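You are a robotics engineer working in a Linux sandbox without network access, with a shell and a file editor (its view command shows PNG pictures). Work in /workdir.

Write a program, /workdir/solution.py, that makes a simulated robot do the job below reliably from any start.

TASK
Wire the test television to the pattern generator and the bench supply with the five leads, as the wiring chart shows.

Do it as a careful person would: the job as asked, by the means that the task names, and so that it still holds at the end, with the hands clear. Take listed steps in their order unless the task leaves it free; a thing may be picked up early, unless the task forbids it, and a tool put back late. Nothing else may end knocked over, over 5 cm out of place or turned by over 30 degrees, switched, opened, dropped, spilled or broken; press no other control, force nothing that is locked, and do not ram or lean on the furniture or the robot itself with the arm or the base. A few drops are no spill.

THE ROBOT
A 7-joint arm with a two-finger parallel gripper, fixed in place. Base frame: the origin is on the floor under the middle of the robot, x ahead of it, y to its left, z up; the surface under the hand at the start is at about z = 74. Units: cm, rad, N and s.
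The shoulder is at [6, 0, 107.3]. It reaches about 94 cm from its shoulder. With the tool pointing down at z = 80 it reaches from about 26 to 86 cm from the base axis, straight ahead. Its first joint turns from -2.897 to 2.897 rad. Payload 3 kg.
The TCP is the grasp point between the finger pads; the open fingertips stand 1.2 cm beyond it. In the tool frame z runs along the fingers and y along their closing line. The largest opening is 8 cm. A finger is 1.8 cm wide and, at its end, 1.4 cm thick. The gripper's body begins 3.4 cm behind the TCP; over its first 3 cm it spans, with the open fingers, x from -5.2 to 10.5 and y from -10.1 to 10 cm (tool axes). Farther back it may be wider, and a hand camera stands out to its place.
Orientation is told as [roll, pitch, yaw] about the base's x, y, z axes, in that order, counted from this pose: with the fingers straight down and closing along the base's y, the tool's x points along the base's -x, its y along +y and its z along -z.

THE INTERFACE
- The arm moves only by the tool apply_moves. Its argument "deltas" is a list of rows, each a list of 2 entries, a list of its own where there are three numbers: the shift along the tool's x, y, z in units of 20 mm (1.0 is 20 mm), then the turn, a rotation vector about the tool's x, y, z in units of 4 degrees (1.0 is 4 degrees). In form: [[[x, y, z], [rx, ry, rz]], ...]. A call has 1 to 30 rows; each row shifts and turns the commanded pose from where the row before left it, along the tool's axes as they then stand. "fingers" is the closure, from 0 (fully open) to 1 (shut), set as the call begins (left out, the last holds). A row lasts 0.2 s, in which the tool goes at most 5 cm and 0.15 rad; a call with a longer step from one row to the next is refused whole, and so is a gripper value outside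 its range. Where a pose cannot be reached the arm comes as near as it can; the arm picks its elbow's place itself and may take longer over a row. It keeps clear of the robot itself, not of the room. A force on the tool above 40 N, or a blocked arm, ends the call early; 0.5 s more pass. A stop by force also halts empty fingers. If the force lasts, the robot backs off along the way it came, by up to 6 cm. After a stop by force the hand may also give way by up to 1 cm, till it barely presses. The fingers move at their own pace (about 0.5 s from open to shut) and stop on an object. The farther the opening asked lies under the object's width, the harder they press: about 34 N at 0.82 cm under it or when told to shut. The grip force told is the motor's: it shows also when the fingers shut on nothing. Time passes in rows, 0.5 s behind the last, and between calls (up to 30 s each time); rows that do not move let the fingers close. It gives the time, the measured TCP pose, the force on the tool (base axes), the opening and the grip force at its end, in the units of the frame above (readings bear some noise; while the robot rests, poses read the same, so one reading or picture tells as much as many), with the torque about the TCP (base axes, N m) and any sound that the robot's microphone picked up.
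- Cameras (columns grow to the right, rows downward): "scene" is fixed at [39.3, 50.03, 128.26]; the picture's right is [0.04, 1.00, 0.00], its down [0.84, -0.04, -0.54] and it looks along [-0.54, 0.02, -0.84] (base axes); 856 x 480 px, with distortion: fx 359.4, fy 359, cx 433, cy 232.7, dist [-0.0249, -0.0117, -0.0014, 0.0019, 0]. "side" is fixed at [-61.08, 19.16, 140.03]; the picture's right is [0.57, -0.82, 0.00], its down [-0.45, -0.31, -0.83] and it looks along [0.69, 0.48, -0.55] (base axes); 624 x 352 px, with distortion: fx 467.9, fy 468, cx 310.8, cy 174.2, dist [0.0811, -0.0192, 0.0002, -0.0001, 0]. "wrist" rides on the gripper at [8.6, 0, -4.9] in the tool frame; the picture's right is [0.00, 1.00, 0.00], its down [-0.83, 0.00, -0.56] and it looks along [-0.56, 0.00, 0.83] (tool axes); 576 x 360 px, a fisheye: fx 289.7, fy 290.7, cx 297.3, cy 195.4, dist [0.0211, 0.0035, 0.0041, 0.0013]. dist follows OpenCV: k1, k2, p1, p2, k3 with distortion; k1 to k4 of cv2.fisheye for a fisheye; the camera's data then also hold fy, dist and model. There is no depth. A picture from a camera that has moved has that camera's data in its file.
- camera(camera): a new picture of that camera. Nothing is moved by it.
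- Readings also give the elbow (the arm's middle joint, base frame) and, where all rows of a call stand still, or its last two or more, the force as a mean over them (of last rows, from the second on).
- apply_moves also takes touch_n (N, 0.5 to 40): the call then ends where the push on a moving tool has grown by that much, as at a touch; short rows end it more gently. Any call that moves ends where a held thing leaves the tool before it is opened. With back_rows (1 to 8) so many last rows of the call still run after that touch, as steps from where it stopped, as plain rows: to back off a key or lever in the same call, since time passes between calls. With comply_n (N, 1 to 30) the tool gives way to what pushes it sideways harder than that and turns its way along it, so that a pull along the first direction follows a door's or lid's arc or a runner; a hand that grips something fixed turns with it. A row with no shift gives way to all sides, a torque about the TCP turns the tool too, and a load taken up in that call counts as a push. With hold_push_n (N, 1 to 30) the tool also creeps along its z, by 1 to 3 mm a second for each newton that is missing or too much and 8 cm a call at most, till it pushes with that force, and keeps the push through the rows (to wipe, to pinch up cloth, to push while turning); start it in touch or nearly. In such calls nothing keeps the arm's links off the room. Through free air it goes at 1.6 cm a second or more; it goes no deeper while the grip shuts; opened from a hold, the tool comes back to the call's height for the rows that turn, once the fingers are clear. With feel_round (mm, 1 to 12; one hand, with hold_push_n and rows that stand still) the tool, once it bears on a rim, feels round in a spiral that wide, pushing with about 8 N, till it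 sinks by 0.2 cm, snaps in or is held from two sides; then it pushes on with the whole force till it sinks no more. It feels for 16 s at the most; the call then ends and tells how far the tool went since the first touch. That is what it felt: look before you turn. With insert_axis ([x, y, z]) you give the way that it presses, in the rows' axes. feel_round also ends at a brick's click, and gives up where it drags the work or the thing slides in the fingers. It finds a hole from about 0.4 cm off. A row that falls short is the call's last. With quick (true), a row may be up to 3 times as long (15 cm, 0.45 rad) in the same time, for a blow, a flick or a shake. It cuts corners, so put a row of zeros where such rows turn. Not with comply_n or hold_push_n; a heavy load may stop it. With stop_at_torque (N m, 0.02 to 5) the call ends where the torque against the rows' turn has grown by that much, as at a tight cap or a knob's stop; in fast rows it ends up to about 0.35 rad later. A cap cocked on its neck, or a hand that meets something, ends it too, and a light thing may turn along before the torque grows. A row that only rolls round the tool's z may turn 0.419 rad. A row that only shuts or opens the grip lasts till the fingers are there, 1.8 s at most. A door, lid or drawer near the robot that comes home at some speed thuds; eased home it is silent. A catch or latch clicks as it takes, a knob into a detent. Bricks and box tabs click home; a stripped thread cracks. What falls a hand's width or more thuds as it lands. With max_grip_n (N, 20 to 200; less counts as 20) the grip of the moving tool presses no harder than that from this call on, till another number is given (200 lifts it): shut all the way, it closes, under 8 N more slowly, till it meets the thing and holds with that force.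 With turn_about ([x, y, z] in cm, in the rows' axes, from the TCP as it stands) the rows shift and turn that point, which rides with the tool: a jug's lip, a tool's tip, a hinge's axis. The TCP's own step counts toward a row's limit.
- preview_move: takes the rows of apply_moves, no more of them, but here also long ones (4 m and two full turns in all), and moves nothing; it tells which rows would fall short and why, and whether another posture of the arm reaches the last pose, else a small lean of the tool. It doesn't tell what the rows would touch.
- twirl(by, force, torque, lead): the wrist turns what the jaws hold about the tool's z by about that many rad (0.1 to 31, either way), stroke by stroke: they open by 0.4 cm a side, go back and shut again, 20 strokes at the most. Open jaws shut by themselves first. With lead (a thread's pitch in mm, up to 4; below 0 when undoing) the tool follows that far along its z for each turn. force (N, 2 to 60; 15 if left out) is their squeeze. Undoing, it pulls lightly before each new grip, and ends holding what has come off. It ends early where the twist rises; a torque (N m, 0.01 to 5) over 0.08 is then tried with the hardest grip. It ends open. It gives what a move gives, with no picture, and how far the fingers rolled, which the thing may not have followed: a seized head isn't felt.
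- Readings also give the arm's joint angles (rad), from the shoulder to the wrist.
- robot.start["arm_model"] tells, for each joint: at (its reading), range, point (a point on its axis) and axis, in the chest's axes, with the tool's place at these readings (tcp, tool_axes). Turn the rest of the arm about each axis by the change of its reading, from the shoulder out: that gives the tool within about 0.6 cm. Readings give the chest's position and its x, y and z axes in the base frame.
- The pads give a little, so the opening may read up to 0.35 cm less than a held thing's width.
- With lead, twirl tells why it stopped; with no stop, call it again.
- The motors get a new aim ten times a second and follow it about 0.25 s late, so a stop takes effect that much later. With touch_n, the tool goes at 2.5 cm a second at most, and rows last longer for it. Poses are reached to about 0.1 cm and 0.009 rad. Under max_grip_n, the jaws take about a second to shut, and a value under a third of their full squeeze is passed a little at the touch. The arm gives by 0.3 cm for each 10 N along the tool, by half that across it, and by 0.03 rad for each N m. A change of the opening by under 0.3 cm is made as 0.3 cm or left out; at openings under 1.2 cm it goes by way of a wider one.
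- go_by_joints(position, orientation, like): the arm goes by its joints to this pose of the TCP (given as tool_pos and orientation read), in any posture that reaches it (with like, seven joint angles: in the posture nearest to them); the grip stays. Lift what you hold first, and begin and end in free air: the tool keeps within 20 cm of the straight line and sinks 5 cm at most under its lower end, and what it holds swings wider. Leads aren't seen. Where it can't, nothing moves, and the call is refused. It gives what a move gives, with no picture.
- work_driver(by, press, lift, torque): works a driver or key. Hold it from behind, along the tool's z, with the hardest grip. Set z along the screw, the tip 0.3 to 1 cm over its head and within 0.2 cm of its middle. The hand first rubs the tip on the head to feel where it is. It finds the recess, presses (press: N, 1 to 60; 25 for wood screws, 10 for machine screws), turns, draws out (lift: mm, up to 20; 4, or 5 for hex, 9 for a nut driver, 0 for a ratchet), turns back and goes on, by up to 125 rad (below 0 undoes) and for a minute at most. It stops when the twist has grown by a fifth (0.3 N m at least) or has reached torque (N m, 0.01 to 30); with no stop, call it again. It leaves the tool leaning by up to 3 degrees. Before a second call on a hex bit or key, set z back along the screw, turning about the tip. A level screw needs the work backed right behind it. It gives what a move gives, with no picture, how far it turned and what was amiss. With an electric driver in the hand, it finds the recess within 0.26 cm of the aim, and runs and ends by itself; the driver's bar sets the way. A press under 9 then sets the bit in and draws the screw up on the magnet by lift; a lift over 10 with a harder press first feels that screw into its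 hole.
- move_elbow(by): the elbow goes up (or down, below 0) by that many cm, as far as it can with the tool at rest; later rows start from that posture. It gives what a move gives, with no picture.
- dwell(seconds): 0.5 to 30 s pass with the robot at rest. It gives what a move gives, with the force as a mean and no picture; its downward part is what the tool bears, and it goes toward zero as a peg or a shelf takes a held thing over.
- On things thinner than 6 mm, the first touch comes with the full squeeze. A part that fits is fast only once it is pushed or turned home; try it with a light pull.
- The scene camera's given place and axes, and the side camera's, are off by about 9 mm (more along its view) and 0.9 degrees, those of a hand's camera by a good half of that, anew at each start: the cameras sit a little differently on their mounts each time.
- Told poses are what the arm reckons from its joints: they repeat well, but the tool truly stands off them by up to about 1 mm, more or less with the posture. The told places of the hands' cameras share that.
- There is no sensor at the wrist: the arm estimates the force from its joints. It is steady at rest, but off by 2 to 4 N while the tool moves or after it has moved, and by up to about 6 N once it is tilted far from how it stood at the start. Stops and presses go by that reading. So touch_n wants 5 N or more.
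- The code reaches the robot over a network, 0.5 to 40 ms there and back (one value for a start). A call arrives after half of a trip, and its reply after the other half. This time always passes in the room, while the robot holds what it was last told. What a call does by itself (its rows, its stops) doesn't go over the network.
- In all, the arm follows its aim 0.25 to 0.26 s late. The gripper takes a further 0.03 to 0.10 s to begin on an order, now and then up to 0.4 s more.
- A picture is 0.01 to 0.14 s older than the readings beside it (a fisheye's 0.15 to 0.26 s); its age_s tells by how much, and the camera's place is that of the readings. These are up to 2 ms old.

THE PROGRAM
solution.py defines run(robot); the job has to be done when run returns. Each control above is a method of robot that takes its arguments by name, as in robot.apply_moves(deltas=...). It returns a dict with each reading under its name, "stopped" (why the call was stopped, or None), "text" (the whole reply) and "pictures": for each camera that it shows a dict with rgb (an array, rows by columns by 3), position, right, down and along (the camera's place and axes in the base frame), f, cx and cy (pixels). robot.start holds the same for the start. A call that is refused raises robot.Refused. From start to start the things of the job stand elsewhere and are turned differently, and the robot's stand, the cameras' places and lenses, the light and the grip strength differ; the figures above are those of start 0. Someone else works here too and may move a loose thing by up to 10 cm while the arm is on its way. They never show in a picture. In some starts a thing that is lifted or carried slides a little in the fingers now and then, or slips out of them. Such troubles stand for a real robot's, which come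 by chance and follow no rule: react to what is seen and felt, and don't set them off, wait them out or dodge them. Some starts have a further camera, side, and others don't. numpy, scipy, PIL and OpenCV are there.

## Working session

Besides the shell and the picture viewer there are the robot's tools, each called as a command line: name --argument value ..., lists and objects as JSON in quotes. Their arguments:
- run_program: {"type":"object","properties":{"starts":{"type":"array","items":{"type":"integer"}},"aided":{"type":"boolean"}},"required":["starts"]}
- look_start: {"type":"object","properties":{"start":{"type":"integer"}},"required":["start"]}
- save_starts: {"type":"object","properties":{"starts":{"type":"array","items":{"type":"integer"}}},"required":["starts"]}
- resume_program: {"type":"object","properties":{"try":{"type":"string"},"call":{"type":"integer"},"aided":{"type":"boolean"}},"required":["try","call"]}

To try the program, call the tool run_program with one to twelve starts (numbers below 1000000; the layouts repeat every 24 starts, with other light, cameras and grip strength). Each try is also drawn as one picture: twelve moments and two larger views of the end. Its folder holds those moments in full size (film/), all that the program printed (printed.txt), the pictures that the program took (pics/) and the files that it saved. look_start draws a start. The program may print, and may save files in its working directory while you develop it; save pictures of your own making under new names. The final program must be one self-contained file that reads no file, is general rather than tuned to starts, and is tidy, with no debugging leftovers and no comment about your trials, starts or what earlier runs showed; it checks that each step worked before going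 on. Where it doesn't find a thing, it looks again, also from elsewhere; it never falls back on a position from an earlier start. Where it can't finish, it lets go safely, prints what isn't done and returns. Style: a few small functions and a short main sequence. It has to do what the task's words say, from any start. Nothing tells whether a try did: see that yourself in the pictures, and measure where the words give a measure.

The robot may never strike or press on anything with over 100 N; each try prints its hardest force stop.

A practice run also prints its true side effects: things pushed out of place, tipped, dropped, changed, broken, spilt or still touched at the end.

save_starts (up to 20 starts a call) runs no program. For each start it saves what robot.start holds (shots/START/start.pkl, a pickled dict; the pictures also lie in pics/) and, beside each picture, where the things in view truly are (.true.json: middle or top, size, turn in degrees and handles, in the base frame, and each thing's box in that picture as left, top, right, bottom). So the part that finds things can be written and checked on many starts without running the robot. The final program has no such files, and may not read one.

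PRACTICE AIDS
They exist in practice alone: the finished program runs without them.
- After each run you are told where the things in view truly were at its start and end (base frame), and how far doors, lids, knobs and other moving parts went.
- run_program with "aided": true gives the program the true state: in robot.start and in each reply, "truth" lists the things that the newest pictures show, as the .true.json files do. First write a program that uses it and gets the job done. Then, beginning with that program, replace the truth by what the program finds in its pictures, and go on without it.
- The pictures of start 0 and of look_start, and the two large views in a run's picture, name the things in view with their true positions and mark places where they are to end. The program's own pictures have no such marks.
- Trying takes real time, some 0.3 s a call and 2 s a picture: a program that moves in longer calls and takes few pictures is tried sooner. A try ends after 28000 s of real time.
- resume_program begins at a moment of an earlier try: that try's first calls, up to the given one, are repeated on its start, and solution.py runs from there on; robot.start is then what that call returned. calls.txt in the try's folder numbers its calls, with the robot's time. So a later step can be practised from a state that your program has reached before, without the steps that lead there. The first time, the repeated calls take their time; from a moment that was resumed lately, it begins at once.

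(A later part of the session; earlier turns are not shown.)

run_program --starts '[48,49,50,51,52,53,54,55,56,57,58,59]'

```text
start 48: the program ran to its end; ended at 613 s after 351 calls; force stops 0; side effects: none; picture: runs/016_start48/film.png
truly, at the start (base frame, cm): blue power lead middle [5.8, 61.7, 74.3]; blue power plug middle [-19.6, 63.2, 74.6], turned 87.0 degrees; blue power plug middle [31.3, 60.5, 74.6], turned -93.0 degrees; black digital lead middle [6.8, 68.3, 74.3]; black digital plug middle [-18.6, 67.3, 74.6], turned 92.0 degrees; black digital plug middle [32.3, 69.3, 74.6], turned -88.0 degrees; yellow video lead middle [12.4, 51.9, 74.3]; yellow video plug middle [-13.3, 51.8, 74.6], turned 89.0 degrees; yellow video plug middle [38.0, 51.9, 74.6], turned -90.0 degrees; white audio lead middle [17.4, 65.4, 74.3]; white audio plug middle [-8.3, 66.0, 74.6], turned 89.0 degrees; white audio plug middle [43.1, 65.0, 74.6], turned -91.0 degrees; red audio lead middle [12.8, 51.4, 74.4]; red audio plug middle [-12.4, 56.8, 74.6], turned 83.0 degrees; red audio plug middle [37.8, 45.4, 74.6], turned -103.0 degrees
truly, at the end (base frame, cm): blue power lead middle [2.4, 61.4, 75.9]; blue power plug middle [-14.3, 71.7, 78.5], turned 1.0 degrees; blue power plug middle [16.4, 71.7, 78.5], turned 0.0 degrees; black digital lead middle [9.6, 61.5, 76.0]; black digital plug middle [-6.8, 71.6, 78.5], turned 0.0 degrees; black digital plug middle [23.9, 71.6, 78.5], turned 1.0 degrees; yellow video lead middle [14.5, 60.4, 75.8]; yellow video plug middle [0.5, 71.9, 78.5], turned 0.0 degrees; yellow video plug middle [27.5, 71.9, 78.5], turned 0.0 degrees; white audio lead middle [15.9, 61.5, 76.1]; white audio plug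 middle [4.2, 71.9, 78.5], turned 180.0 degrees; white audio plug middle [31.2, 71.9, 78.5], turned 180.0 degrees; red audio lead middle [18.9, 60.8, 76.2]; red audio plug middle [7.9, 71.9, 78.5], turned 0.0 degrees; red audio plug middle [34.9, 71.9, 78.5], turned 0.0 degrees
steps 17

start 49: the program ran to its end; ended at 556 s after 327 calls; force stops 0; side effects: none; picture: runs/016_start49/film.png
truly, at the start (base frame, cm): blue power lead middle [51.6, 37.3, 74.3]; blue power plug middle [32.6, 54.2, 74.6], turned 48.0 degrees; blue power plug middle [70.7, 20.5, 74.6], turned -132.0 degrees; black digital lead middle [66.6, 37.2, 74.3]; black digital plug middle [50.1, 56.3, 74.6], turned 41.0 degrees; black digital plug middle [82.7, 17.7, 74.6], turned -140.0 degrees; yellow video lead middle [44.4, 25.7, 74.3]; yellow video plug middle [31.9, 46.4, 74.6], turned 38.0 degrees; yellow video plug middle [62.3, 8.7, 74.6], turned -135.0 degrees; white audio lead middle [69.9, 34.4, 74.3]; white audio plug middle [49.9, 50.1, 74.6], turned 46.0 degrees; white audio plug middle [89.6, 18.3, 74.6], turned -128.0 degrees; red audio lead middle [47.5, 30.5, 74.4]; red audio plug middle [26.6, 45.0, 74.6], turned 49.0 degrees; red audio plug middle [68.1, 15.7, 74.6], turned -125.0 degrees
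truly, at the end (base frame, cm): blue power lead middle [51.1, 42.1, 75.9]; blue power plug middle [47.6, 60.8, 78.5], turned -43.0 degrees; blue power plug middle [69.4, 39.0, 78.5], turned -44.0 degrees; black digital lead middle [57.1, 36.6, 76.0]; black digital plug middle [52.9, 55.5, 78.6], turned -45.0 degrees; black digital plug middle [74.6, 33.8, 78.5], turned -45.0 degrees; yellow video lead middle [60.5, 31.6, 76.0]; yellow video plug middle [58.3, 50.5, 78.5], turned -45.0 degrees; yellow video plug middle [77.4, 31.4, 78.5], turned -45.0 degrees; white audio lead middle [63.1, 30.0, 75.9]; white audio plug middle [60.9, 47.9, 78.5], turned -45.0 degrees; white audio plug middle [80.0, 28.8, 78.5], turned -45.0 degrees; red audio lead middle [64.4, 27.6, 76.0]; red audio plug middle [63.5, 45.3, 78.5], turned -45.0 degrees; red audio plug middle [82.6, 26.2, 78.5], turned -46.0 degrees
steps 16

start 50: the program ran to its end; ended at 764 s after 457 calls; force stops 0; side effects: none; picture: runs/016_start50/film.png
truly, at the start (base frame, cm): blue power lead middle [51.9, 39.8, 74.3]; blue power plug middle [33.2, 57.1, 74.6], turned 47.0 degrees; blue power plug middle [70.7, 22.6, 74.6], turned -133.0 degrees; black digital lead middle [60.6, 41.9, 74.3]; black digital plug middle [42.6, 59.8, 74.6], turned 45.0 degrees; black digital plug middle [78.7, 24.0, 74.6], turned -135.0 degrees; yellow video lead middle [42.3, 38.1, 74.4]; yellow video plug middle [22.5, 54.1, 74.6], turned 58.0 degrees; yellow video plug middle [58.7, 18.7, 74.6], turned -138.0 degrees; white audio lead middle [64.7, 33.2, 74.3]; white audio plug middle [47.1, 52.0, 74.6], turned 43.0 degrees; white audio plug middle [82.4, 14.6, 74.6], turned -137.0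 degrees; red audio lead middle [47.4, 31.0, 74.3]; red audio plug middle [40.6, 53.7, 74.6], turned -12.0 degrees; red audio plug middle [63.7, 11.7, 74.6], turned -137.0 degrees; white spacer middle [25.9, 58.5, 74.6], turned 135.0 degrees
truly, at the end (base frame, cm): blue power lead middle [51.6, 41.9, 76.1]; blue power plug middle [47.6, 60.8, 78.5], turned -45.0 degrees; blue power plug middle [69.3, 39.1, 78.5], turned -44.0 degrees; black digital lead middle [55.8, 37.1, 76.2]; black digital plug middle [52.8, 55.5, 78.5], turned -45.0 degrees; black digital plug middle [74.6, 33.8, 78.5], turned -45.0 degrees; yellow video lead middle [59.2, 33.5, 76.2]; yellow video plug middle [58.3, 50.5, 78.5], turned -45.0 degrees; yellow video plug middle [77.4, 31.4, 78.5], turned -45.0 degrees; white audio lead middle [61.0, 31.4, 76.3]; white audio plug middle [60.9, 47.9, 78.5], turned 135.0 degrees; white audio plug middle [80.0, 28.8, 78.5], turned 135.0 degrees; red audio lead middle [64.3, 27.8, 76.1]; red audio plug middle [63.5, 45.2, 78.5], turned -45.0 degrees; red audio plug middle [82.6, 26.2, 78.5], turned -45.0 degrees
steps 22

start 51: the program ran to its end; ended at 556 s after 329 calls; force stops 0; side effects: none; picture: runs/016_start51/film.png
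truly, at the start (base frame, cm): blue power lead middle [52.2, 38.7, 74.3]; blue power plug middle [33.1, 55.0, 74.6], turned 43.0 degrees; blue power plug middle [71.2, 22.1, 74.6], turned -137.0 degrees; black digital lead middle [65.2, 39.8, 74.3]; black digital plug middle [47.1, 57.6, 74.6], turned 45.0 degrees; black digital plug middle [83.3, 21.9, 74.6], turned -135.0 degrees; yellow video lead middle [40.0, 34.5, 74.3]; yellow video plug middle [22.8, 53.6, 74.6], turned 42.0 degrees; yellow video plug middle [57.1, 15.3, 74.6], turned -138.0 degrees; white audio lead middle [62.8, 34.4, 74.3]; white audio plug middle [44.7, 52.6, 74.6], turned 45.0 degrees; white audio plug middle [81.1, 16.3, 74.6], turned -135.0 degrees; red audio lead middle [51.8, 39.8, 74.4]; red audio plug middle [36.0, 60.0, 74.6], turned 45.0 degrees; red audio plug middle [66.4, 18.8, 74.6], turned -140.0 degrees
truly, at the end (base frame, cm): blue power lead middle [51.7, 41.8, 75.9]; blue power plug middle [47.6, 60.8, 78.5], turned -45.0 degrees; blue power plug middle [69.4, 39.1, 78.5], turned -45.0 degrees; black digital lead middle [57.0, 36.6, 75.9]; black digital plug middle [52.9, 55.5, 78.5], turned -45.0 degrees; black digital plug middle [74.6, 33.8, 78.5], turned -44.0 degrees; yellow video lead middle [59.4, 32.5, 76.0]; yellow video plug middle [58.3, 50.5, 78.5], turned -45.0 degrees; yellow video plug middle [77.3, 31.4, 78.5], turned -45.0 degrees; white audio lead middle [61.3, 31.9, 76.1]; white audio plug middle [60.9, 47.9, 78.5], turned -45.0 degrees; white audio plug middle [80.0, 28.8, 78.5], turned -45.0 degrees; red audio lead middle [63.9, 28.5, 76.3]; red audio plug middle [63.5, 45.2, 78.5], turned -45.0 degrees; red audio plug middle [82.6, 26.1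, 78.5], turned -44.0 degrees
steps 16

start 52: the program ran to its end; ended at 518 s after 319 calls; force stops 0; side effects: none; picture: runs/016_start52/film.png
truly, at the start (base frame, cm): blue power lead middle [11.2, 60.4, 74.3]; blue power plug middle [-14.3, 60.4, 74.7], turned 90.0 degrees; blue power plug middle [36.7, 60.8, 74.7], turned -90.0 degrees; black digital lead middle [6.7, 65.5, 74.3]; black digital plug middle [-18.1, 66.6, 74.6], turned 98.0 degrees; black digital plug middle [30.3, 69.2, 74.6], turned -61.0 degrees; yellow video lead middle [4.0, 51.0, 74.3]; yellow video plug middle [-20.9, 55.7, 74.6], turned 88.0 degrees; yellow video plug middle [29.3, 46.6, 74.6], turned -101.0 degrees; white audio lead middle [18.7, 60.2, 74.6]; white audio plug middle [-5.0, 63.9, 74.7], turned -126.0 degrees; white audio plug middle [43.3, 64.8, 74.6], turned 97.0 degrees; red audio lead middle [5.9, 54.4, 74.4]; red audio plug middle [-19.4, 51.1, 74.6], turned 94.0 degrees; red audio plug middle [31.2, 56.7, 74.6], turned -84.0 degrees
truly, at the end (base frame, cm): blue power lead middle [1.6, 61.2, 75.8]; blue power plug middle [-14.3, 71.7, 78.5], turned 0.0 degrees; blue power plug middle [16.4, 71.7, 78.5], turned 0.0 degrees; black digital lead middle [8.9, 60.8, 76.1]; black digital plug middle [-6.9, 71.6, 78.6], turned 0.0 degrees; black digital plug middle [23.8, 71.6, 78.5], turned 0.0 degrees; yellow video lead middle [12.6, 60.3, 76.3]; yellow video plug middle [0.5, 71.9, 78.5], turned 0.0 degrees; yellow video plug middle [27.5, 71.9, 78.5], turned 0.0 degrees; white audio lead middle [17.4, 59.8, 76.4]; white audio plug middle [4.2, 71.9, 78.5], turned 180.0 degrees; white audio plug middle [31.2, 71.9, 78.5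], turned -180.0 degrees; red audio lead middle [19.0, 60.9, 76.1]; red audio plug middle [7.9, 71.9, 78.5], turned 0.0 degrees; red audio plug middle [34.9, 71.9, 78.5], turned 0.0 degrees
steps 15

start 53: the program ran to its end; ended at 618 s after 360 calls; force stops 0; side effects: none; picture: runs/016_start53/film.png
truly, at the start (base frame, cm): blue power lead middle [60.5, -16.3, 74.3]; blue power plug middle [60.4, 9.2, 74.6], turned 0.0 degrees; blue power plug middle [60.8, -41.7, 74.6], turned -180.0 degrees; black digital lead middle [68.3, -14.4, 74.3]; black digital plug middle [69.1, 11.1, 74.6], turned -1.0 degrees; black digital plug middle [66.0, -39.7, 74.7], turned 169.0 degrees; yellow video lead middle [50.1, -7.3, 74.3]; yellow video plug middle [49.5, 18.4, 74.6], turned 1.0 degrees; yellow video plug middle [50.8, -33.0, 74.6], turned -179.0 degrees; white audio lead middle [66.0, -24.2, 74.3]; white audio plug middle [63.8, 1.2, 74.6], turned -1.0 degrees; white audio plug middle [71.9, -49.2, 74.6], turned -169.0 degrees; red audio lead middle [55.6, -15.3, 74.3]; red audio plug middle [57.1, 10.4, 74.6], turned -3.0 degrees; red audio plug middle [54.3, -41.0, 74.6], turned 177.0 degrees
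truly, at the end (base frame, cm): blue power lead middle [61.4, -7.3, 75.9]; blue power plug middle [71.7, 9.4, 78.5], turned -90.0 degrees; blue power plug middle [71.7, -21.4, 78.5], turned -89.0 degrees; black digital lead middle [61.4, -14.0, 75.7]; black digital plug middle [71.6, 1.9, 78.5], turned -90.0 degrees; black digital plug middle [71.6, -28.8, 78.6], turned -90.0 degrees; yellow video lead middle [60.3, -17.4, 76.0]; yellow video plug middle [71.9, -5.5, 78.5], turned -90.0 degrees; yellow video plug middle [71.9, -32.5, 78.5], turned -90.0 degrees; white audio lead middle [63.0, -23.3, 76.2]; white audio plug middle [71.9, -9.2, 78.5], turned 90.0 degrees; white audio plug middle [71.9, -36.2, 78.5], turned 91.0 degrees; red audio lead middle [60.3, -24.9, 76.0]; red audio plug middle [71.9, -12.9, 78.5], turned -90.0 degrees; red audio plug middle [71.9, -39.9, 78.5], turned -90.0 degrees
steps 18

start 54: the program ran to its end; ended at 527 s after 321 calls; force stops 0; side effects: none; picture: runs/016_start54/film.png
truly, at the start (base frame, cm): blue power lead middle [52.3, 36.5, 74.3]; blue power plug middle [34.7, 54.9, 74.6], turned 44.0 degrees; blue power plug middle [70.1, 18.3, 74.6], turned -136.0 degrees; black digital lead middle [60.3, 40.7, 74.3]; black digital plug middle [41.1, 57.2, 74.6], turned 46.0 degrees; black digital plug middle [79.0, 23.5, 74.6], turned -137.0 degrees; yellow video lead middle [41.4, 32.3, 74.3]; yellow video plug middle [23.0, 50.2, 74.6], turned 46.0 degrees; yellow video plug middle [59.9, 14.4, 74.6], turned -134.0 degrees; white audio lead middle [64.5, 34.0, 74.3]; white audio plug middle [49.3, 53.6, 74.7], turned 19.0 degrees; white audio plug middle [82.4, 15.8, 74.6], turned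 -140.0 degrees; red audio lead middle [53.0, 26.8, 74.3]; red audio plug middle [32.6, 42.4, 74.6], turned 53.0 degrees; red audio plug middle [73.6, 11.4, 74.6], turned -127.0 degrees
truly, at the end (base frame, cm): blue power lead middle [52.1, 41.3, 76.2]; blue power plug middle [47.6, 60.8, 78.5], turned -45.0 degrees; blue power plug middle [69.3, 39.1, 78.4], turned -45.0 degrees; black digital lead middle [56.6, 36.5, 76.2]; black digital plug middle [52.9, 55.5, 78.5], turned -45.0 degrees; black digital plug middle [74.6, 33.8, 78.5], turned -45.0 degrees; yellow video lead middle [58.7, 34.5, 76.1]; yellow video plug middle [58.2, 50.5, 78.5], turned -45.0 degrees; yellow video plug middle [77.4, 31.4, 78.5], turned -45.0 degrees; white audio lead middle [61.6, 31.2, 75.9]; white audio plug middle [60.9, 47.9, 78.5], turned -45.0 degrees; white audio plug middle [80.0, 28.8, 78.5], turned -45.0 degrees; red audio lead middle [64.4, 27.6, 76.1]; red audio plug middle [63.5, 45.3, 78.5], turned -45.0 degrees; red audio plug middle [82.6, 26.2, 78.5], turned -45.0 degrees
steps 15

start 55: the program ran to its end; ended at 581 s after 351 calls; force stops 0; side effects: none; picture: runs/016_start55/film.png
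truly, at the start (base frame, cm): blue power lead middle [57.4, -7.6, 74.3]; blue power plug middle [57.1, 17.9, 74.6], turned 1.0 degrees; blue power plug middle [57.9, -33.0, 74.6], turned -179.0 degrees; black digital lead middle [68.8, -17.7, 74.3]; black digital plug middle [69.9, 7.7, 74.6], turned -2.0 degrees; black digital plug middle [67.7, -43.1, 74.6], turned 178.0 degrees; yellow video lead middle [50.0, -13.7, 74.3]; yellow video plug middle [51.8, 11.9, 74.6], turned -4.0 degrees; yellow video plug middle [48.2, -39.3, 74.6], turned 176.0 degrees; white audio lead middle [64.2, -18.2, 74.3]; white audio plug middle [64.3, 7.5, 74.6], turned 0.0 degrees; white audio plug middle [64.3, -43.9, 74.6], turned -180.0 degrees; red audio lead middle [56.3, -19.9, 74.5]; red audio plug middle [44.1, 1.4, 74.7], turned 57.0 degrees; red audio plug middle [60.0, -44.9, 74.6], turned -176.0 degrees; white spacer middle [54.7, 23.1, 74.6], turned 90.0 degrees
truly, at the end (base frame, cm): blue power lead middle [61.0, -6.1, 76.0]; blue power plug middle [71.7, 9.4, 78.5], turned -90.0 degrees; blue power plug middle [71.7, -21.4, 78.5], turned -90.0 degrees; black digital lead middle [61.0, -13.9, 75.9]; black digital plug middle [71.6, 1.9, 78.5], turned -90.0 degrees; black digital plug middle [71.6, -28.8, 78.5], turned -90.0 degrees; yellow video lead middle [59.9, -18.6, 76.3]; yellow video plug middle [71.9, -5.5, 78.5], turned -90.0 degrees; yellow video plug middle [71.9, -32.5, 78.5], turned -90.0 degrees; white audio lead middle [60.1, -21.8, 76.2]; white audio plug middle [71.9, -9.2, 78.5], turned 90.0 degrees; white audio plug middle [71.9, -36.2, 78.5], turned 90.0 degrees; red audio lead middle [60.1, -26.0, 76.2]; red audio plug middle [71.9,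 -12.9, 78.5], turned -90.0 degrees; red audio plug middle [71.9, -39.9, 78.5], turned -90.0 degrees
steps 17

start 56: the program ran to its end; ended at 547 s after 338 calls; force stops 0; side effects: none; picture: runs/016_start56/film.png
truly, at the start (base frame, cm): blue power lead middle [59.5, -0.5, 74.3]; blue power plug middle [61.1, 24.9, 74.6], turned -3.0 degrees; blue power plug middle [58.1, -25.9, 74.6], turned 177.0 degrees; black digital lead middle [65.7, -7.2, 74.3]; black digital plug middle [64.1, 17.9, 74.6], turned -6.0 degrees; black digital plug middle [67.6, -32.4, 74.6], turned -175.0 degrees; yellow video lead middle [50.4, 5.5, 74.3]; yellow video plug middle [51.2, 31.2, 74.6], turned -2.0 degrees; yellow video plug middle [49.7, -20.2, 74.7], turned 178.0 degrees; white audio lead middle [65.8, 3.0, 74.4]; white audio plug middle [68.2, 28.0, 74.6], turned 5.0 degrees; white audio plug middle [64.8, -21.3, 74.6], turned -160.0 degrees; red audio lead middle [50.9, -4.3, 74.3]; red audio plug middle [55.0, 21.1, 74.6], turned -9.0 degrees; red audio plug middle [47.2, -29.7, 74.6], turned 172.0 degrees; white spacer middle [54.7, 33.1, 74.6], turned 90.0 degrees
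truly, at the end (base frame, cm): blue power lead middle [61.1, 3.6, 75.8]; blue power plug middle [71.7, 19.4, 78.5], turned -90.0 degrees; blue power plug middle [71.7, -11.4, 78.5], turned -90.0 degrees; black digital lead middle [63.4, -4.2, 75.6]; black digital plug middle [71.6, 11.9, 78.5], turned -90.0 degrees; black digital plug middle [71.6, -18.8, 78.5], turned -90.0 degrees; yellow video lead middle [60.6, -6.8, 76.2]; yellow video plug middle [71.9, 4.5, 78.5], turned -90.0 degrees; yellow video plug middle [71.9, -22.5, 78.5], turned -90.0 degrees; white audio lead middle [65.1, -7.8, 76.3]; white audio plug middle [71.9, 0.8, 78.5], turned -90.0 degrees; white audio plug middle [71.9, -26.2, 78.5], turned 90.0 degrees; red audio lead middle [62.9, -18.0, 76.5]; red audio plug middle [71.9, -2.9, 78.5], turned -90.0 degrees; red audio plug middle [71.9, -29.9, 78.5], turned -90.0 degrees
steps 17

start 57: the program ran to its end; ended at 570 s after 351 calls; force stops 0; side effects: none; picture: runs/016_start57/film.png
truly, at the start (base frame, cm): blue power lead middle [59.9, -17.9, 74.3]; blue power plug middle [60.5, 7.5, 74.6], turned -1.0 degrees; blue power plug middle [59.6, -43.4, 74.6], turned 179.0 degrees; black digital lead middle [67.0, -15.3, 74.3]; black digital plug middle [64.9, 10.1, 74.6], turned 4.0 degrees; black digital plug middle [68.8, -40.7, 74.6], turned -176.0 degrees; yellow video lead middle [49.1, -7.7, 74.3]; yellow video plug middle [51.8, 17.9, 74.6], turned -6.0 degrees; yellow video plug middle [46.4, -33.2, 74.6], turned 174.0 degrees; white audio lead middle [65.6, -25.7, 74.3]; white audio plug middle [63.9, -0.1, 74.6], turned 5.0 degrees; white audio plug middle [67.9, -51.3, 74.6], turned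 -176.0 degrees; red audio lead middle [53.6, -15.6, 74.3]; red audio plug middle [53.8, 10.1, 74.6], turned 0.0 degrees; red audio plug middle [53.7, -41.3, 74.6], turned 180.0 degrees; white spacer middle [54.7, 23.1, 74.6], turned 90.0 degrees
truly, at the end (base frame, cm): blue power lead middle [61.0, -6.8, 76.4]; blue power plug middle [71.7, 9.3, 78.5], turned -89.0 degrees; blue power plug middle [71.7, -21.4, 78.5], turned -90.0 degrees; black digital lead middle [61.1, -14.7, 76.1]; black digital plug middle [71.6, 1.9, 78.5], turned -90.0 degrees; black digital plug middle [71.6, -28.8, 78.5], turned -91.0 degrees; yellow video lead middle [60.3, -17.5, 76.0]; yellow video plug middle [71.9, -5.5, 78.5], turned -90.0 degrees; yellow video plug middle [71.9, -32.5, 78.5], turned -90.0 degrees; white audio lead middle [60.6, -21.6, 76.2]; white audio plug middle [71.9, -9.2, 78.5], turned 90.0 degrees; white audio plug middle [71.9, -36.2, 78.5], turned 90.0 degrees; red audio lead middle [60.1, -25.8, 76.1]; red audio plug middle [71.9, -12.9, 78.5], turned -90.0 degrees; red audio plug middle [71.9, -39.9, 78.5], turned -90.0 degrees
steps 17

start 58: the program ran to its end; ended at 651 s after 391 calls; force stops 0; side effects: none; picture: runs/016_start58/film.png
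truly, at the start (base frame, cm): blue power lead middle [54.9, 40.2, 74.3]; blue power plug middle [37.3, 58.6, 74.6], turned 44.0 degrees; blue power plug middle [72.7, 22.0, 74.6], turned -136.0 degrees; black digital lead middle [60.5, 45.7, 74.3]; black digital plug middle [42.7, 63.8, 74.6], turned 45.0 degrees; black digital plug middle [78.5, 27.6, 74.6], turned -135.0 degrees; yellow video lead middle [47.5, 35.4, 74.3]; yellow video plug middle [30.1, 54.3, 74.6], turned 42.0 degrees; yellow video plug middle [65.0, 16.5, 74.6], turned -137.0 degrees; white audio lead middle [67.5, 33.0, 74.3]; white audio plug middle [48.6, 50.4, 74.6], turned 48.0 degrees; white audio plug middle [86.7, 15.9, 74.6], turned -132.0 degrees; red audio lead middle [56.1, 31.5, 74.3]; red audio plug middle [41.5, 51.9, 74.6], turned 21.0 degrees; red audio plug middle [74.8, 14.1, 74.6], turned -131.0 degrees
truly, at the end (base frame, cm): blue power lead middle [51.2, 42.2, 76.3]; blue power plug middle [47.6, 60.8, 78.5], turned 135.0 degrees; blue power plug middle [69.4, 39.0, 78.5], turned 137.0 degrees; black digital lead middle [55.7, 38.1, 75.9]; black digital plug middle [52.9, 55.5, 78.6], turned -45.0 degrees; black digital plug middle [74.5, 33.8, 78.5], turned -45.0 degrees; yellow video lead middle [59.2, 33.3, 76.1]; yellow video plug middle [58.3, 50.5, 78.5], turned -45.0 degrees; yellow video plug middle [77.3, 31.4, 78.5], turned -45.0 degrees; white audio lead middle [62.9, 29.1, 76.3]; white audio plug middle [60.9, 47.9, 78.5], turned 136.0 degrees; white audio plug middle [80.0, 28.8, 78.5], turned 135.0 degrees; red audio lead middle [63.2, 30.4, 76.1]; red audio plug middle [63.5, 45.3, 78.5], turned -45.0 degrees; red audio plug middle [82.6, 26.2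, 78.5], turned -45.0 degrees
steps 20

start 59: the program ran to its end; ended at 623 s after 361 calls; force stops 0; side effects: none; picture: runs/016_start59/film.png
truly, at the start (base frame, cm): blue power lead middle [44.7, 45.0, 74.3]; blue power plug middle [27.0, 63.4, 74.6], turned 44.0 degrees; blue power plug middle [62.5, 26.9, 74.6], turned -136.0 degrees; black digital lead middle [52.2, 52.0, 74.3]; black digital plug middle [34.3, 70.1, 74.6], turned 45.0 degrees; black digital plug middle [70.1, 34.0, 74.6], turned -135.0 degrees; yellow video lead middle [35.5, 40.2, 74.3]; yellow video plug middle [19.7, 59.2, 74.6], turned 27.0 degrees; yellow video plug middle [54.0, 23.3, 74.6], turned -144.0 degrees; white audio lead middle [64.1, 44.0, 74.3]; white audio plug middle [45.1, 61.3, 74.6], turned 48.0 degrees; white audio plug middle [82.8, 26.4, 74.6], turned -135.0 degrees; red audio lead middle [40.7, 33.2, 74.4]; red audio plug middle [28.1, 55.4, 74.6], turned 27.0 degrees; red audio plug middle [57.1, 13.7, 74.6], turned -144.0 degrees
truly, at the end (base frame, cm): blue power lead middle [44.9, 49.5, 75.9]; blue power plug middle [40.5, 67.9, 78.5], turned -45.0 degrees; blue power plug middle [62.3, 46.2, 78.5], turned -45.0 degrees; black digital lead middle [49.9, 43.7, 75.8]; black digital plug middle [45.8, 62.6, 78.5], turned -45.0 degrees; black digital plug middle [67.4, 40.9, 78.5], turned -47.0 degrees; yellow video lead middle [52.3, 40.1, 75.8]; yellow video plug middle [51.2, 57.6, 78.5], turned -45.0 degrees; yellow video plug middle [70.3, 38.5, 78.5], turned -45.0 degrees; white audio lead middle [55.0, 38.5, 75.8]; white audio plug middle [53.8, 54.9, 78.5], turned 135.0 degrees; white audio plug middle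 [72.9, 35.8, 78.5], turned 135.0 degrees; red audio lead middle [57.4, 34.6, 76.1]; red audio plug middle [56.4, 52.3, 78.5], turned -45.0 degrees; red audio plug middle [75.5, 33.2, 78.5], turned -45.0 degrees
steps 19
```

run_program --starts '[60,61,62,63,64,65,66,67,68,69,70,71]'

```text
start 60: the program ran to its end; ended at 583 s after 353 calls; force stops 0; side effects: none; picture: runs/017_start60/film.png
truly, at the start (base frame, cm): blue power lead middle [58.6, -4.7, 74.3]; blue power plug middle [56.0, 20.7, 74.6], turned 6.0 degrees; blue power plug middle [61.5, -30.0, 74.6], turned -174.0 degrees; black digital lead middle [67.7, -2.7, 74.3]; black digital plug middle [66.9, 22.7, 74.6], turned 2.0 degrees; black digital plug middle [68.5, -28.2, 74.6], turned -178.0 degrees; yellow video lead middle [50.5, -1.2, 74.3]; yellow video plug middle [49.5, 24.3, 74.6], turned 14.0 degrees; yellow video plug middle [51.6, -26.7, 74.6], turned -169.0 degrees; white audio lead middle [65.6, -16.7, 74.3]; white audio plug middle [64.0, 8.9, 74.6], turned 4.0 degrees; white audio plug middle [67.4, -42.3, 74.6], turned -176.0 degrees; red audio lead middle [49.8, -3.6, 74.4]; red audio plug middle [46.1, 21.3, 74.6], turned -2.0 degrees; red audio plug middle [55.7, -28.4, 74.6], turned -170.0 degrees; white spacer middle [54.7, 28.1, 74.6], turned 90.0 degrees
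truly, at the end (base frame, cm): blue power lead middle [60.9, -1.1, 76.1]; blue power plug middle [71.7, 14.4, 78.5], turned -90.0 degrees; blue power plug middle [71.7, -16.4, 78.5], turned -90.0 degrees; black digital lead middle [61.0, -7.8, 75.9]; black digital plug middle [71.6, 6.9, 78.5], turned -91.0 degrees; black digital plug middle [71.6, -23.7, 78.5], turned -91.0 degrees; yellow video lead middle [59.9, -13.8, 76.2]; yellow video plug middle [71.9, -0.5, 78.5], turned -90.0 degrees; yellow video plug middle [71.9, -27.5, 78.5], turned -90.0 degrees; white audio lead middle [60.0, -17.9, 76.1]; white audio plug middle [71.9, -4.2, 78.5], turned 90.0 degrees; white audio plug middle [71.9, -31.2, 78.5], turned 90.0 degrees; red audio lead middle [60.2, -20.4, 76.2]; red audio plug middle [71.9, -7.9, 78.5], turned -90.0 degrees; red audio plug middle [71.9, -34.9, 78.5], turned -90.0 degrees
steps 17

start 61: the program ran to its end; ended at 625 s after 370 calls; force stops 0; side effects: none; picture: runs/017_start61/film.png
truly, at the start (base frame, cm): blue power lead middle [50.3, 41.7, 74.3]; blue power plug middle [31.9, 59.4, 74.6], turned 46.0 degrees; blue power plug middle [68.7, 24.2, 74.6], turned -134.0 degrees; black digital lead middle [52.9, 47.0, 74.3]; black digital plug middle [33.7, 63.7, 74.6], turned 49.0 degrees; black digital plug middle [72.1, 30.3, 74.6], turned -131.0 degrees; yellow video lead middle [37.3, 39.9, 74.3]; yellow video plug middle [17.4, 56.2, 74.6], turned 51.0 degrees; yellow video plug middle [57.0, 23.5, 74.6], turned -131.0 degrees; white audio lead middle [63.1, 45.0, 74.3]; white audio plug middle [44.5, 62.7, 74.6], turned 47.0 degrees; white audio plug middle [81.9, 27.4, 74.6], turned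 -133.0 degrees; red audio lead middle [45.4, 37.5, 74.3]; red audio plug middle [28.0, 56.4, 74.6], turned 43.0 degrees; red audio plug middle [63.0, 18.7, 74.6], turned -138.0 degrees
truly, at the end (base frame, cm): blue power lead middle [43.8, 49.4, 76.1]; blue power plug middle [40.5, 67.9, 78.5], turned -45.0 degrees; blue power plug middle [62.3, 46.2, 78.5], turned -45.0 degrees; black digital lead middle [49.4, 43.7, 76.0]; black digital plug middle [45.8, 62.6, 78.5], turned -45.0 degrees; black digital plug middle [67.5, 40.9, 78.6], turned -44.0 degrees; yellow video lead middle [52.5, 39.4, 76.0]; yellow video plug middle [51.2, 57.5, 78.5], turned -45.0 degrees; yellow video plug middle [70.3, 38.4, 78.5], turned -44.0 degrees; white audio lead middle [53.9, 39.1, 76.2]; white audio plug middle [53.8, 54.9, 78.5], turned 135.0 degrees; white audio plug middle [72.9, 35.8, 78.5], turned 135.0 degrees; red audio lead middle [57.2, 34.9, 76.2]; red audio plug middle [56.4, 52.3, 78.5], turned -45.0 degrees; red audio plug middle [75.5, 33.2, 78.5], turned -45.0 degrees
steps 18

start 62: the program ran to its end; ended at 578 s after 361 calls; force stops 0; side effects: none; picture: runs/017_start62/film.png
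truly, at the start (base frame, cm): blue power lead middle [60.5, -7.4, 74.3]; blue power plug middle [59.5, 18.0, 74.6], turned 3.0 degrees; blue power plug middle [61.8, -32.9, 74.6], turned -177.0 degrees; black digital lead middle [67.5, -8.8, 74.3]; black digital plug middle [66.7, 16.6, 74.6], turned 2.0 degrees; black digital plug middle [68.2, -34.3, 74.6], turned -178.0 degrees; yellow video lead middle [52.0, -3.7, 74.3]; yellow video plug middle [50.1, 21.9, 74.6], turned 4.0 degrees; yellow video plug middle [53.8, -29.4, 74.6], turned -176.0 degrees; white audio lead middle [64.2, -18.2, 74.3]; white audio plug middle [64.3, 7.5, 74.6], turned 0.0 degrees; white audio plug middle [64.3, -43.9, 74.6], turned 180.0 degrees; red audio lead middle [51.1, -13.0, 74.3]; red audio plug middle [48.8, 12.6, 74.6], turned 5.0 degrees; red audio plug middle [53.6, -38.5, 74.6], turned -175.0 degrees; white spacer middle [54.7, 23.1, 74.6], turned 90.0 degrees
truly, at the end (base frame, cm): blue power lead middle [61.9, -8.1, 75.9]; blue power plug middle [71.7, 9.3, 78.5], turned -88.0 degrees; blue power plug middle [71.7, -21.4, 78.5], turned -90.0 degrees; black digital lead middle [61.0, -13.3, 76.0]; black digital plug middle [71.6, 1.9, 78.5], turned -90.0 degrees; black digital plug middle [71.6, -28.8, 78.6], turned -90.0 degrees; yellow video lead middle [60.5, -17.3, 76.3]; yellow video plug middle [71.9, -5.5, 78.5], turned -90.0 degrees; yellow video plug middle [71.9, -32.5, 78.5], turned -90.0 degrees; white audio lead middle [60.1, -21.6, 76.3]; white audio plug middle [71.9, -9.2, 78.5], turned 90.0 degrees; white audio plug middle [71.9, -36.2, 78.5], turned 90.0 degrees; red audio lead middle [60.1, -25.7, 76.2]; red audio plug middle [71.9, -12.9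, 78.5], turned -90.0 degrees; red audio plug middle [71.9, -39.9, 78.5], turned -90.0 degrees
steps 18

start 63: the program ran to its end; ended at 581 s after 359 calls; force stops 0; side effects: none; picture: runs/017_start63/film.png
truly, at the start (base frame, cm): blue power lead middle [58.4, -11.7, 74.3]; blue power plug middle [58.1, 13.8, 74.6], turned 1.0 degrees; blue power plug middle [59.0, -37.1, 74.6], turned -179.0 degrees; black digital lead middle [67.7, -17.6, 74.3]; black digital plug middle [68.1, 7.9, 74.6], turned -1.0 degrees; black digital plug middle [67.3, -43.0, 74.6], turned 179.0 degrees; yellow video lead middle [48.0, -12.1, 74.3]; yellow video plug middle [45.4, 13.5, 74.6], turned 6.0 degrees; yellow video plug middle [50.5, -37.6, 74.6], turned -174.0 degrees; white audio lead middle [63.4, -17.0, 74.3]; white audio plug middle [63.3, 8.7, 74.6], turned 0.0 degrees; white audio plug middle [63.7, -42.7, 74.6], turned -180.0 degrees; red audio lead middle [55.1, -20.0, 74.3]; red audio plug middle [56.6, 5.6, 74.6], turned -3.0 degrees; red audio plug middle [53.8, -45.7, 74.6], turned 177.0 degrees; white spacer middle [54.7, 23.1, 74.6], turned 90.0 degrees
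truly, at the end (base frame, cm): blue power lead middle [61.7, -5.1, 76.3]; blue power plug middle [71.6, 9.4, 78.5], turned -90.0 degrees; blue power plug middle [71.7, -21.4, 78.6], turned -91.0 degrees; black digital lead middle [62.2, -15.5, 76.1]; black digital plug middle [71.6, 1.9, 78.6], turned -90.0 degrees; black digital plug middle [71.6, -28.8, 78.5], turned -90.0 degrees; yellow video lead middle [60.2, -19.6, 76.0]; yellow video plug middle [71.9, -5.5, 78.5], turned -90.0 degrees; yellow video plug middle [71.9, -32.5, 78.5], turned -90.0 degrees; white audio lead middle [61.0, -21.0, 75.8]; white audio plug middle [71.9, -9.2, 78.5], turned -90.0 degrees; white audio plug middle [71.9, -36.2, 78.5], turned -90.0 degrees; red audio lead middle [60.9, -23.8, 76.1]; red audio plug middle [71.9, -12.9, 78.5], turned -90.0 degrees; red audio plug middle [71.9, -39.9, 78.5], turned -90.0 degrees
steps 18

start 64: the program ran to its end; ended at 567 s after 352 calls; force stops 0; side effects: none; picture: runs/017_start64/film.png
truly, at the start (base frame, cm): blue power lead middle [59.9, -8.6, 74.3]; blue power plug middle [59.7, 16.9, 74.6], turned 1.0 degrees; blue power plug middle [60.4, -34.0, 74.6], turned -179.0 degrees; black digital lead middle [66.5, -5.0, 74.3]; black digital plug middle [66.2, 20.5, 74.6], turned 1.0 degrees; black digital plug middle [66.9, -30.4, 74.6], turned -179.0 degrees; yellow video lead middle [48.3, -5.9, 74.3]; yellow video plug middle [47.4, 19.8, 74.6], turned 2.0 degrees; yellow video plug middle [49.2, -31.5, 74.6], turned -178.0 degrees; white audio lead middle [70.4, -20.9, 74.3]; white audio plug middle [70.0, 4.8, 74.6], turned 1.0 degrees; white audio plug middle [71.1, -46.6, 74.6], turned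 -179.0 degrees; red audio lead middle [54.7, -11.9, 74.3]; red audio plug middle [54.0, 13.8, 74.6], turned 2.0 degrees; red audio plug middle [55.6, -37.6, 74.6], turned -178.0 degrees; white spacer middle [54.7, 28.1, 74.6], turned 90.0 degrees
truly, at the end (base frame, cm): blue power lead middle [61.3, -2.3, 76.1]; blue power plug middle [71.7, 14.3, 78.5], turned -90.0 degrees; blue power plug middle [71.7, -16.4, 78.5], turned -90.0 degrees; black digital lead middle [61.0, -9.8, 75.9]; black digital plug middle [71.6, 6.9, 78.5], turned -90.0 degrees; black digital plug middle [71.6, -23.8, 78.5], turned -89.0 degrees; yellow video lead middle [60.3, -15.5, 76.4]; yellow video plug middle [71.9, -0.5, 78.5], turned -90.0 degrees; yellow video plug middle [71.9, -27.5, 78.5], turned -90.0 degrees; white audio lead middle [63.2, -17.6, 75.7]; white audio plug middle [71.9, -4.2, 78.5], turned -90.0 degrees; white audio plug middle [71.9, -31.2, 78.5], turned -90.0 degrees; red audio lead middle [60.6, -19.6, 76.0]; red audio plug middle [71.9, -7.9, 78.5], turned -90.0 degrees; red audio plug middle [71.9, -34.9, 78.5], turned -90.0 degrees
steps 17

start 65: the program ran to its end; ended at 1067 s after 660 calls; force stops 0; side effects: none; picture: runs/017_start65/film.png
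truly, at the start (base frame, cm): blue power lead middle [60.6, -8.0, 74.3]; blue power plug middle [60.3, 17.5, 74.6], turned 1.0 degrees; blue power plug middle [61.1, -33.4, 74.6], turned -179.0 degrees; black digital lead middle [68.3, -14.1, 74.3]; black digital plug middle [69.0, 11.3, 74.6], turned -1.0 degrees; black digital plug middle [67.6, -39.6, 74.6], turned 178.0 degrees; yellow video lead middle [50.9, -13.7, 74.3]; yellow video plug middle [52.8, 11.9, 74.6], turned -4.0 degrees; yellow video plug middle [49.0, -39.3, 74.6], turned 176.0 degrees; white audio lead middle [70.1, -24.7, 74.3]; white audio plug middle [69.9, 1.0, 74.6], turned 2.0 degrees; white audio plug middle [70.5, -50.4, 74.6], turned -179.0 degrees; red audio lead middle [56.1, -18.1, 74.3]; red audio plug middle [57.3, 7.6, 74.6], turned -2.0 degrees; red audio plug middle [55.2, -43.8, 74.6], turned 178.0 degrees; white spacer middle [54.7, 23.1, 74.6], turned 90.0 degrees
truly, at the end (base frame, cm): blue power lead middle [61.0, -5.7, 75.9]; blue power plug middle [71.7, 9.3, 78.5], turned -90.0 degrees; blue power plug middle [71.7, -21.4, 78.5], turned -90.0 degrees; black digital lead middle [60.9, -13.9, 75.9]; black digital plug middle [71.6, 1.9, 78.6], turned -91.0 degrees; black digital plug middle [71.6, -28.8, 78.5], turned -90.0 degrees; yellow video lead middle [60.0, -18.8, 75.9]; yellow video plug middle [71.9, -5.5, 78.5], turned -90.0 degrees; yellow video plug middle [71.9, -32.5, 78.5], turned -90.0 degrees; white audio lead middle [59.0, -19.1, 75.5]; white audio plug middle [50.9, -5.7, 74.7], turned 165.0 degrees; white audio plug middle [71.9, -36.2, 78.5], turned 89.0 degrees; red audio lead middle [60.1, -25.9, 76.0]; red audio plug middle [71.9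, -12.9, 78.5], turned -90.0 degrees; red audio plug middle [71.9, -39.9, 78.5], turned -90.0 degrees
Not done: the white lead is not plugged into the generator.
steps 60

start 66: the program ran to its end; ended at 596 s after 356 calls; force stops 0; side effects: none; picture: runs/017_start66/film.png
truly, at the start (base frame, cm): blue power lead middle [61.1, -16.0, 74.3]; blue power plug middle [61.8, 9.4, 74.6], turned -1.0 degrees; blue power plug middle [60.6, -41.5, 74.6], turned 179.0 degrees; black digital lead middle [67.0, -12.9, 74.3]; black digital plug middle [66.8, 12.6, 74.6], turned 1.0 degrees; black digital plug middle [67.3, -38.3, 74.6], turned -179.0 degrees; yellow video lead middle [51.1, -15.6, 74.3]; yellow video plug middle [50.9, 9.8, 74.7], turned 0.0 degrees; yellow video plug middle [48.8, -40.7, 74.7], turned -173.0 degrees; white audio lead middle [64.2, -23.2, 74.3]; white audio plug middle [64.3, 2.5, 74.6], turned 0.0 degrees; white audio plug middle [64.3, -48.9, 74.6], turned 180.0 degrees; red audio lead middle [50.2, -20.2, 74.4]; red audio plug middle [42.4, 4.2, 74.6], turned 15.0 degrees; red audio plug middle [56.2, -44.9, 74.6], turned -171.0 degrees
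truly, at the end (base frame, cm): blue power lead middle [61.4, -12.0, 76.0]; blue power plug middle [71.7, 4.4, 78.5], turned -90.0 degrees; blue power plug middle [71.7, -26.4, 78.5], turned -90.0 degrees; black digital lead middle [61.4, -19.1, 76.0]; black digital plug middle [71.6, -3.1, 78.5], turned -90.0 degrees; black digital plug middle [71.6, -33.8, 78.6], turned -90.0 degrees; yellow video lead middle [60.0, -23.8, 76.1]; yellow video plug middle [71.9, -10.5, 78.5], turned -90.0 degrees; yellow video plug middle [71.9, -37.5, 78.5], turned -90.0 degrees; white audio lead middle [62.0, -24.6, 75.9]; white audio plug middle [71.9, -14.2, 78.5], turned -91.0 degrees; white audio plug middle [71.9, -41.2, 78.5], turned -89.0 degrees; red audio lead middle [60.2, -30.3, 76.0]; red audio plug middle [71.9, -17.9, 78.5], turned -90.0 degrees; red audio plug middle [71.9, -44.9, 78.5], turned -90.0 degrees
steps 18

start 67: the program ran to its end; ended at 1340 s after 763 calls; force stops 0; side effects: none; picture: runs/017_start67/film.png
truly, at the start (base frame, cm): blue power lead middle [52.2, 40.3, 74.3]; blue power plug middle [33.5, 57.7, 74.6], turned 47.0 degrees; blue power plug middle [71.0, 23.2, 74.6], turned -133.0 degrees; black digital lead middle [58.3, 44.4, 74.3]; black digital plug middle [41.2, 63.2, 74.6], turned 42.0 degrees; black digital plug middle [75.4, 25.5, 74.6], turned -138.0 degrees; yellow video lead middle [45.7, 29.1, 74.3]; yellow video plug middle [25.5, 45.0, 74.6], turned 52.0 degrees; yellow video plug middle [65.9, 13.2, 74.6], turned -128.0 degrees; white audio lead middle [65.7, 32.7, 74.3]; white audio plug middle [48.6, 51.9, 74.6], turned 42.0 degrees; white audio plug middle [83.0, 13.7, 74.6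], turned -138.0 degrees; red audio lead middle [52.7, 33.1, 74.3]; red audio plug middle [33.4, 50.1, 74.6], turned 49.0 degrees; red audio plug middle [72.2, 16.4, 74.6], turned -131.0 degrees
truly, at the end (base frame, cm): blue power lead middle [51.3, 42.6, 75.8]; blue power plug middle [47.6, 60.8, 78.5], turned -45.0 degrees; blue power plug middle [69.3, 39.1, 78.5], turned -45.0 degrees; black digital lead middle [55.8, 38.0, 76.5]; black digital plug middle [52.8, 55.5, 78.5], turned -45.0 degrees; black digital plug middle [74.5, 33.8, 78.6], turned -45.0 degrees; yellow video lead middle [61.0, 31.8, 76.4]; yellow video plug middle [58.3, 50.5, 78.5], turned -45.0 degrees; yellow video plug middle [77.4, 31.4, 78.5], turned -45.0 degrees; white audio lead middle [62.3, 29.6, 75.9]; white audio plug middle [60.9, 47.9, 78.5], turned 135.0 degrees; white audio plug middle [79.9, 28.8, 78.5], turned 134.0 degrees; red audio lead middle [63.6, 29.1, 76.3]; red audio plug middle [63.5, 45.3, 78.5], turned -45.0 degrees; red audio plug middle [82.6, 26.2, 78.5], turned -45.0 degrees
steps 35

start 68: the program ran to its end; ended at 548 s after 338 calls; force stops 0; side effects: none; picture: runs/017_start68/film.png
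truly, at the start (base frame, cm): blue power lead middle [61.6, -0.5, 74.3]; blue power plug middle [62.5, 25.0, 74.6], turned -2.0 degrees; blue power plug middle [61.0, -25.9, 74.6], turned 178.0 degrees; black digital lead middle [68.3, -2.7, 74.3]; black digital plug middle [67.8, 22.8, 74.6], turned 1.0 degrees; black digital plug middle [68.8, -28.1, 74.6], turned -179.0 degrees; yellow video lead middle [47.9, 6.1, 74.3]; yellow video plug middle [45.2, 31.6, 74.6], turned 6.0 degrees; yellow video plug middle [50.5, -19.5, 74.6], turned -174.0 degrees; white audio lead middle [64.2, -8.2, 74.3]; white audio plug middle [64.3, 17.5, 74.6], turned 0.0 degrees; white audio plug middle [64.3, -33.9, 74.6], turned 180.0 degrees; red audio lead middle [51.8, -3.3, 74.3]; red audio plug middle [48.2, 22.2, 74.6], turned 8.0 degrees; red audio plug middle [55.7, -28.7, 74.6], turned -172.0 degrees; white spacer middle [54.7, 33.1, 74.6], turned 90.0 degrees
truly, at the end (base frame, cm): blue power lead middle [61.2, 3.3, 75.9]; blue power plug middle [71.7, 19.3, 78.5], turned -89.0 degrees; blue power plug middle [71.7, -11.4, 78.5], turned -90.0 degrees; black digital lead middle [61.3, -3.7, 75.9]; black digital plug middle [71.6, 11.9, 78.5], turned -90.0 degrees; black digital plug middle [71.6, -18.8, 78.6], turned -90.0 degrees; yellow video lead middle [60.1, -8.4, 75.9]; yellow video plug middle [71.9, 4.5, 78.5], turned -90.0 degrees; yellow video plug middle [71.9, -22.5, 78.5], turned -90.0 degrees; white audio lead middle [61.4, -10.0, 76.1]; white audio plug middle [71.9, 0.8, 78.5], turned -90.0 degrees; white audio plug middle [71.9, -26.2, 78.4], turned -91.0 degrees; red audio lead middle [60.3, -15.4, 76.1]; red audio plug middle [71.9, -2.9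, 78.5], turned -90.0 degrees; red audio plug middle [71.9, -29.9, 78.5], turned -90.0 degrees
steps 16

start 69: the program ran to its end; ended at 592 s after 358 calls; force stops 0; side effects: none; picture: runs/017_start69/film.png
truly, at the start (base frame, cm): blue power lead middle [56.1, 36.3, 74.3]; blue power plug middle [38.6, 54.8, 74.6], turned 44.0 degrees; blue power plug middle [73.8, 18.0, 74.6], turned -136.0 degrees; black digital lead middle [53.7, 50.0, 74.3]; black digital plug middle [34.6, 66.7, 74.6], turned 47.0 degrees; black digital plug middle [73.2, 33.5, 74.7], turned -134.0 degrees; yellow video lead middle [41.3, 36.9, 74.3]; yellow video plug middle [23.9, 55.8, 74.6], turned 43.0 degrees; yellow video plug middle [58.7, 18.0, 74.6], turned -137.0 degrees; white audio lead middle [66.9, 37.9, 74.3]; white audio plug middle [49.8, 57.0, 74.6], turned 42.0 degrees; white audio plug middle [84.2, 18.8, 74.6], turned -138.0 degrees; red audio lead middle [46.1, 40.0, 74.3]; red audio plug middle [27.8, 58.0, 74.6], turned 46.0 degrees; red audio plug middle [64.6, 22.2, 74.6], turned -134.0 degrees
truly, at the end (base frame, cm): blue power lead middle [48.1, 45.4, 75.9]; blue power plug middle [44.1, 64.4, 78.5], turned -46.0 degrees; blue power plug middle [65.8, 42.6, 78.5], turned -45.0 degrees; black digital lead middle [52.8, 40.4, 75.9]; black digital plug middle [49.3, 59.1, 78.5], turned -45.0 degrees; black digital plug middle [71.0, 37.4, 78.5], turned -45.0 degrees; yellow video lead middle [55.7, 36.2, 75.9]; yellow video plug middle [54.7, 54.0, 78.5], turned -44.0 degrees; yellow video plug middle [73.8, 34.9, 78.5], turned -45.0 degrees; white audio lead middle [58.4, 35.9, 75.9]; white audio plug middle [57.3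, 51.4, 78.5], turned 135.0 degrees; white audio plug middle [76.4, 32.3, 78.5], turned 126.0 degrees; red audio lead middle [60.5, 32.1, 76.0]; red audio plug middle [60.0, 48.8, 78.5], turned -45.0 degrees; red audio plug middle [79.1, 29.7, 78.5], turned -45.0 degrees
steps 18

start 70: the program ran to its end; ended at 962 s after 587 calls; force stops 0; side effects: none; picture: runs/017_start70/film.png
truly, at the start (base frame, cm): blue power lead middle [59.6, -5.5, 74.4]; blue power plug middle [57.8, 19.6, 74.6], turned 1.0 degrees; blue power plug middle [68.5, -27.6, 75.3], turned -132.0 degrees; black digital lead middle [67.0, -6.5, 74.3]; black digital plug middle [65.0, 18.9, 74.6], turned 5.0 degrees; black digital plug middle [69.1, -31.9, 74.7], turned -176.0 degrees; yellow video lead middle [48.0, -8.0, 74.3]; yellow video plug middle [46.1, 17.7, 74.6], turned 4.0 degrees; yellow video plug middle [49.9, -33.6, 74.6], turned -176.0 degrees; white audio lead middle [65.8, -18.9, 74.3]; white audio plug middle [63.4, 6.7, 74.6], turned 5.0 degrees; white audio plug middle [68.3, -44.5, 74.6], turned -175.0 degrees; red audio lead middle [58.1, -15.3, 74.4]; red audio plug middle [56.2, 9.9, 74.6], turned -2.0 degrees; red audio plug middle [59.5, -40.6, 74.6], turned -177.0 degrees
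truly, at the end (base frame, cm): blue power lead middle [61.9, -3.1, 75.9]; blue power plug middle [71.6, 14.3, 78.5], turned -88.0 degrees; blue power plug middle [71.6, -16.4, 78.6], turned -89.0 degrees; black digital lead middle [62.5, -6.8, 75.8]; black digital plug middle [71.6, 6.9, 78.6], turned -91.0 degrees; black digital plug middle [71.6, -23.7, 78.6], turned -91.0 degrees; yellow video lead middle [60.3, -15.4, 75.9]; yellow video plug middle [71.9, -0.5, 78.5], turned -90.0 degrees; yellow video plug middle [71.9, -27.5, 78.5], turned -90.0 degrees; white audio lead middle [63.4, -17.9, 75.7]; white audio plug middle [71.9, -4.2, 78.5], turned 90.0 degrees; white audio plug middle [71.9, -31.2, 78.5], turned 90.0 degrees; red audio lead middle [62.4, -18.8, 75.7]; red audio plug middle [71.7, -7.9, 78.5], turned -90.0 degrees; red audio plug middle [71.9, -34.9, 78.5], turned -90.0 degrees
steps 30

start 71: the program ran to its end; ended at 588 s after 356 calls; force stops 0; side effects: none; picture: runs/017_start71/film.png
truly, at the start (base frame, cm): blue power lead middle [52.5, 40.4, 74.3]; blue power plug middle [35.1, 59.0, 74.6], turned 43.0 degrees; blue power plug middle [70.1, 22.0, 74.6], turned -137.0 degrees; black digital lead middle [63.6, 41.3, 74.3]; black digital plug middle [44.0, 57.6, 74.6], turned 50.0 degrees; black digital plug middle [83.1, 25.0, 74.6], turned -130.0 degrees; yellow video lead middle [46.9, 31.8, 74.3]; yellow video plug middle [33.3, 53.7, 74.6], turned 31.0 degrees; yellow video plug middle [60.3, 9.9, 74.6], turned -147.0 degrees; white audio lead middle [64.6, 33.7, 74.3]; white audio plug middle [45.5, 51.0, 74.6], turned 48.0 degrees; white audio plug middle [83.8, 16.7, 74.6], turned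 -132.0 degrees; red audio lead middle [46.0, 29.9, 74.4]; red audio plug middle [28.0, 48.1, 74.6], turned 44.0 degrees; red audio plug middle [64.6, 12.2, 74.6], turned -136.0 degrees
truly, at the end (base frame, cm): blue power lead middle [52.4, 42.3, 76.0]; blue power plug middle [47.6, 60.8, 78.5], turned -45.0 degrees; blue power plug middle [69.3, 39.1, 78.5], turned -45.0 degrees; black digital lead middle [57.4, 36.7, 75.9]; black digital plug middle [52.8, 55.5, 78.5], turned -45.0 degrees; black digital plug middle [74.5, 33.8, 78.5], turned -45.0 degrees; yellow video lead middle [60.0, 32.2, 75.9]; yellow video plug middle [58.3, 50.5, 78.5], turned -45.0 degrees; yellow video plug middle [77.4, 31.4, 78.5], turned -45.0 degrees; white audio lead middle [62.4, 30.7, 75.9]; white audio plug middle [60.9, 47.9, 78.5], turned 135.0 degrees; white audio plug middle [80.0, 28.8, 78.5], turned 135.0 degrees; red audio lead middle [63.7, 29.0, 76.0]; red audio plug middle [63.5, 45.3, 78.5], turned -45.0 degrees; red audio plug middle [82.6, 26.2, 78.5], turned -45.0 degrees
steps 18
```

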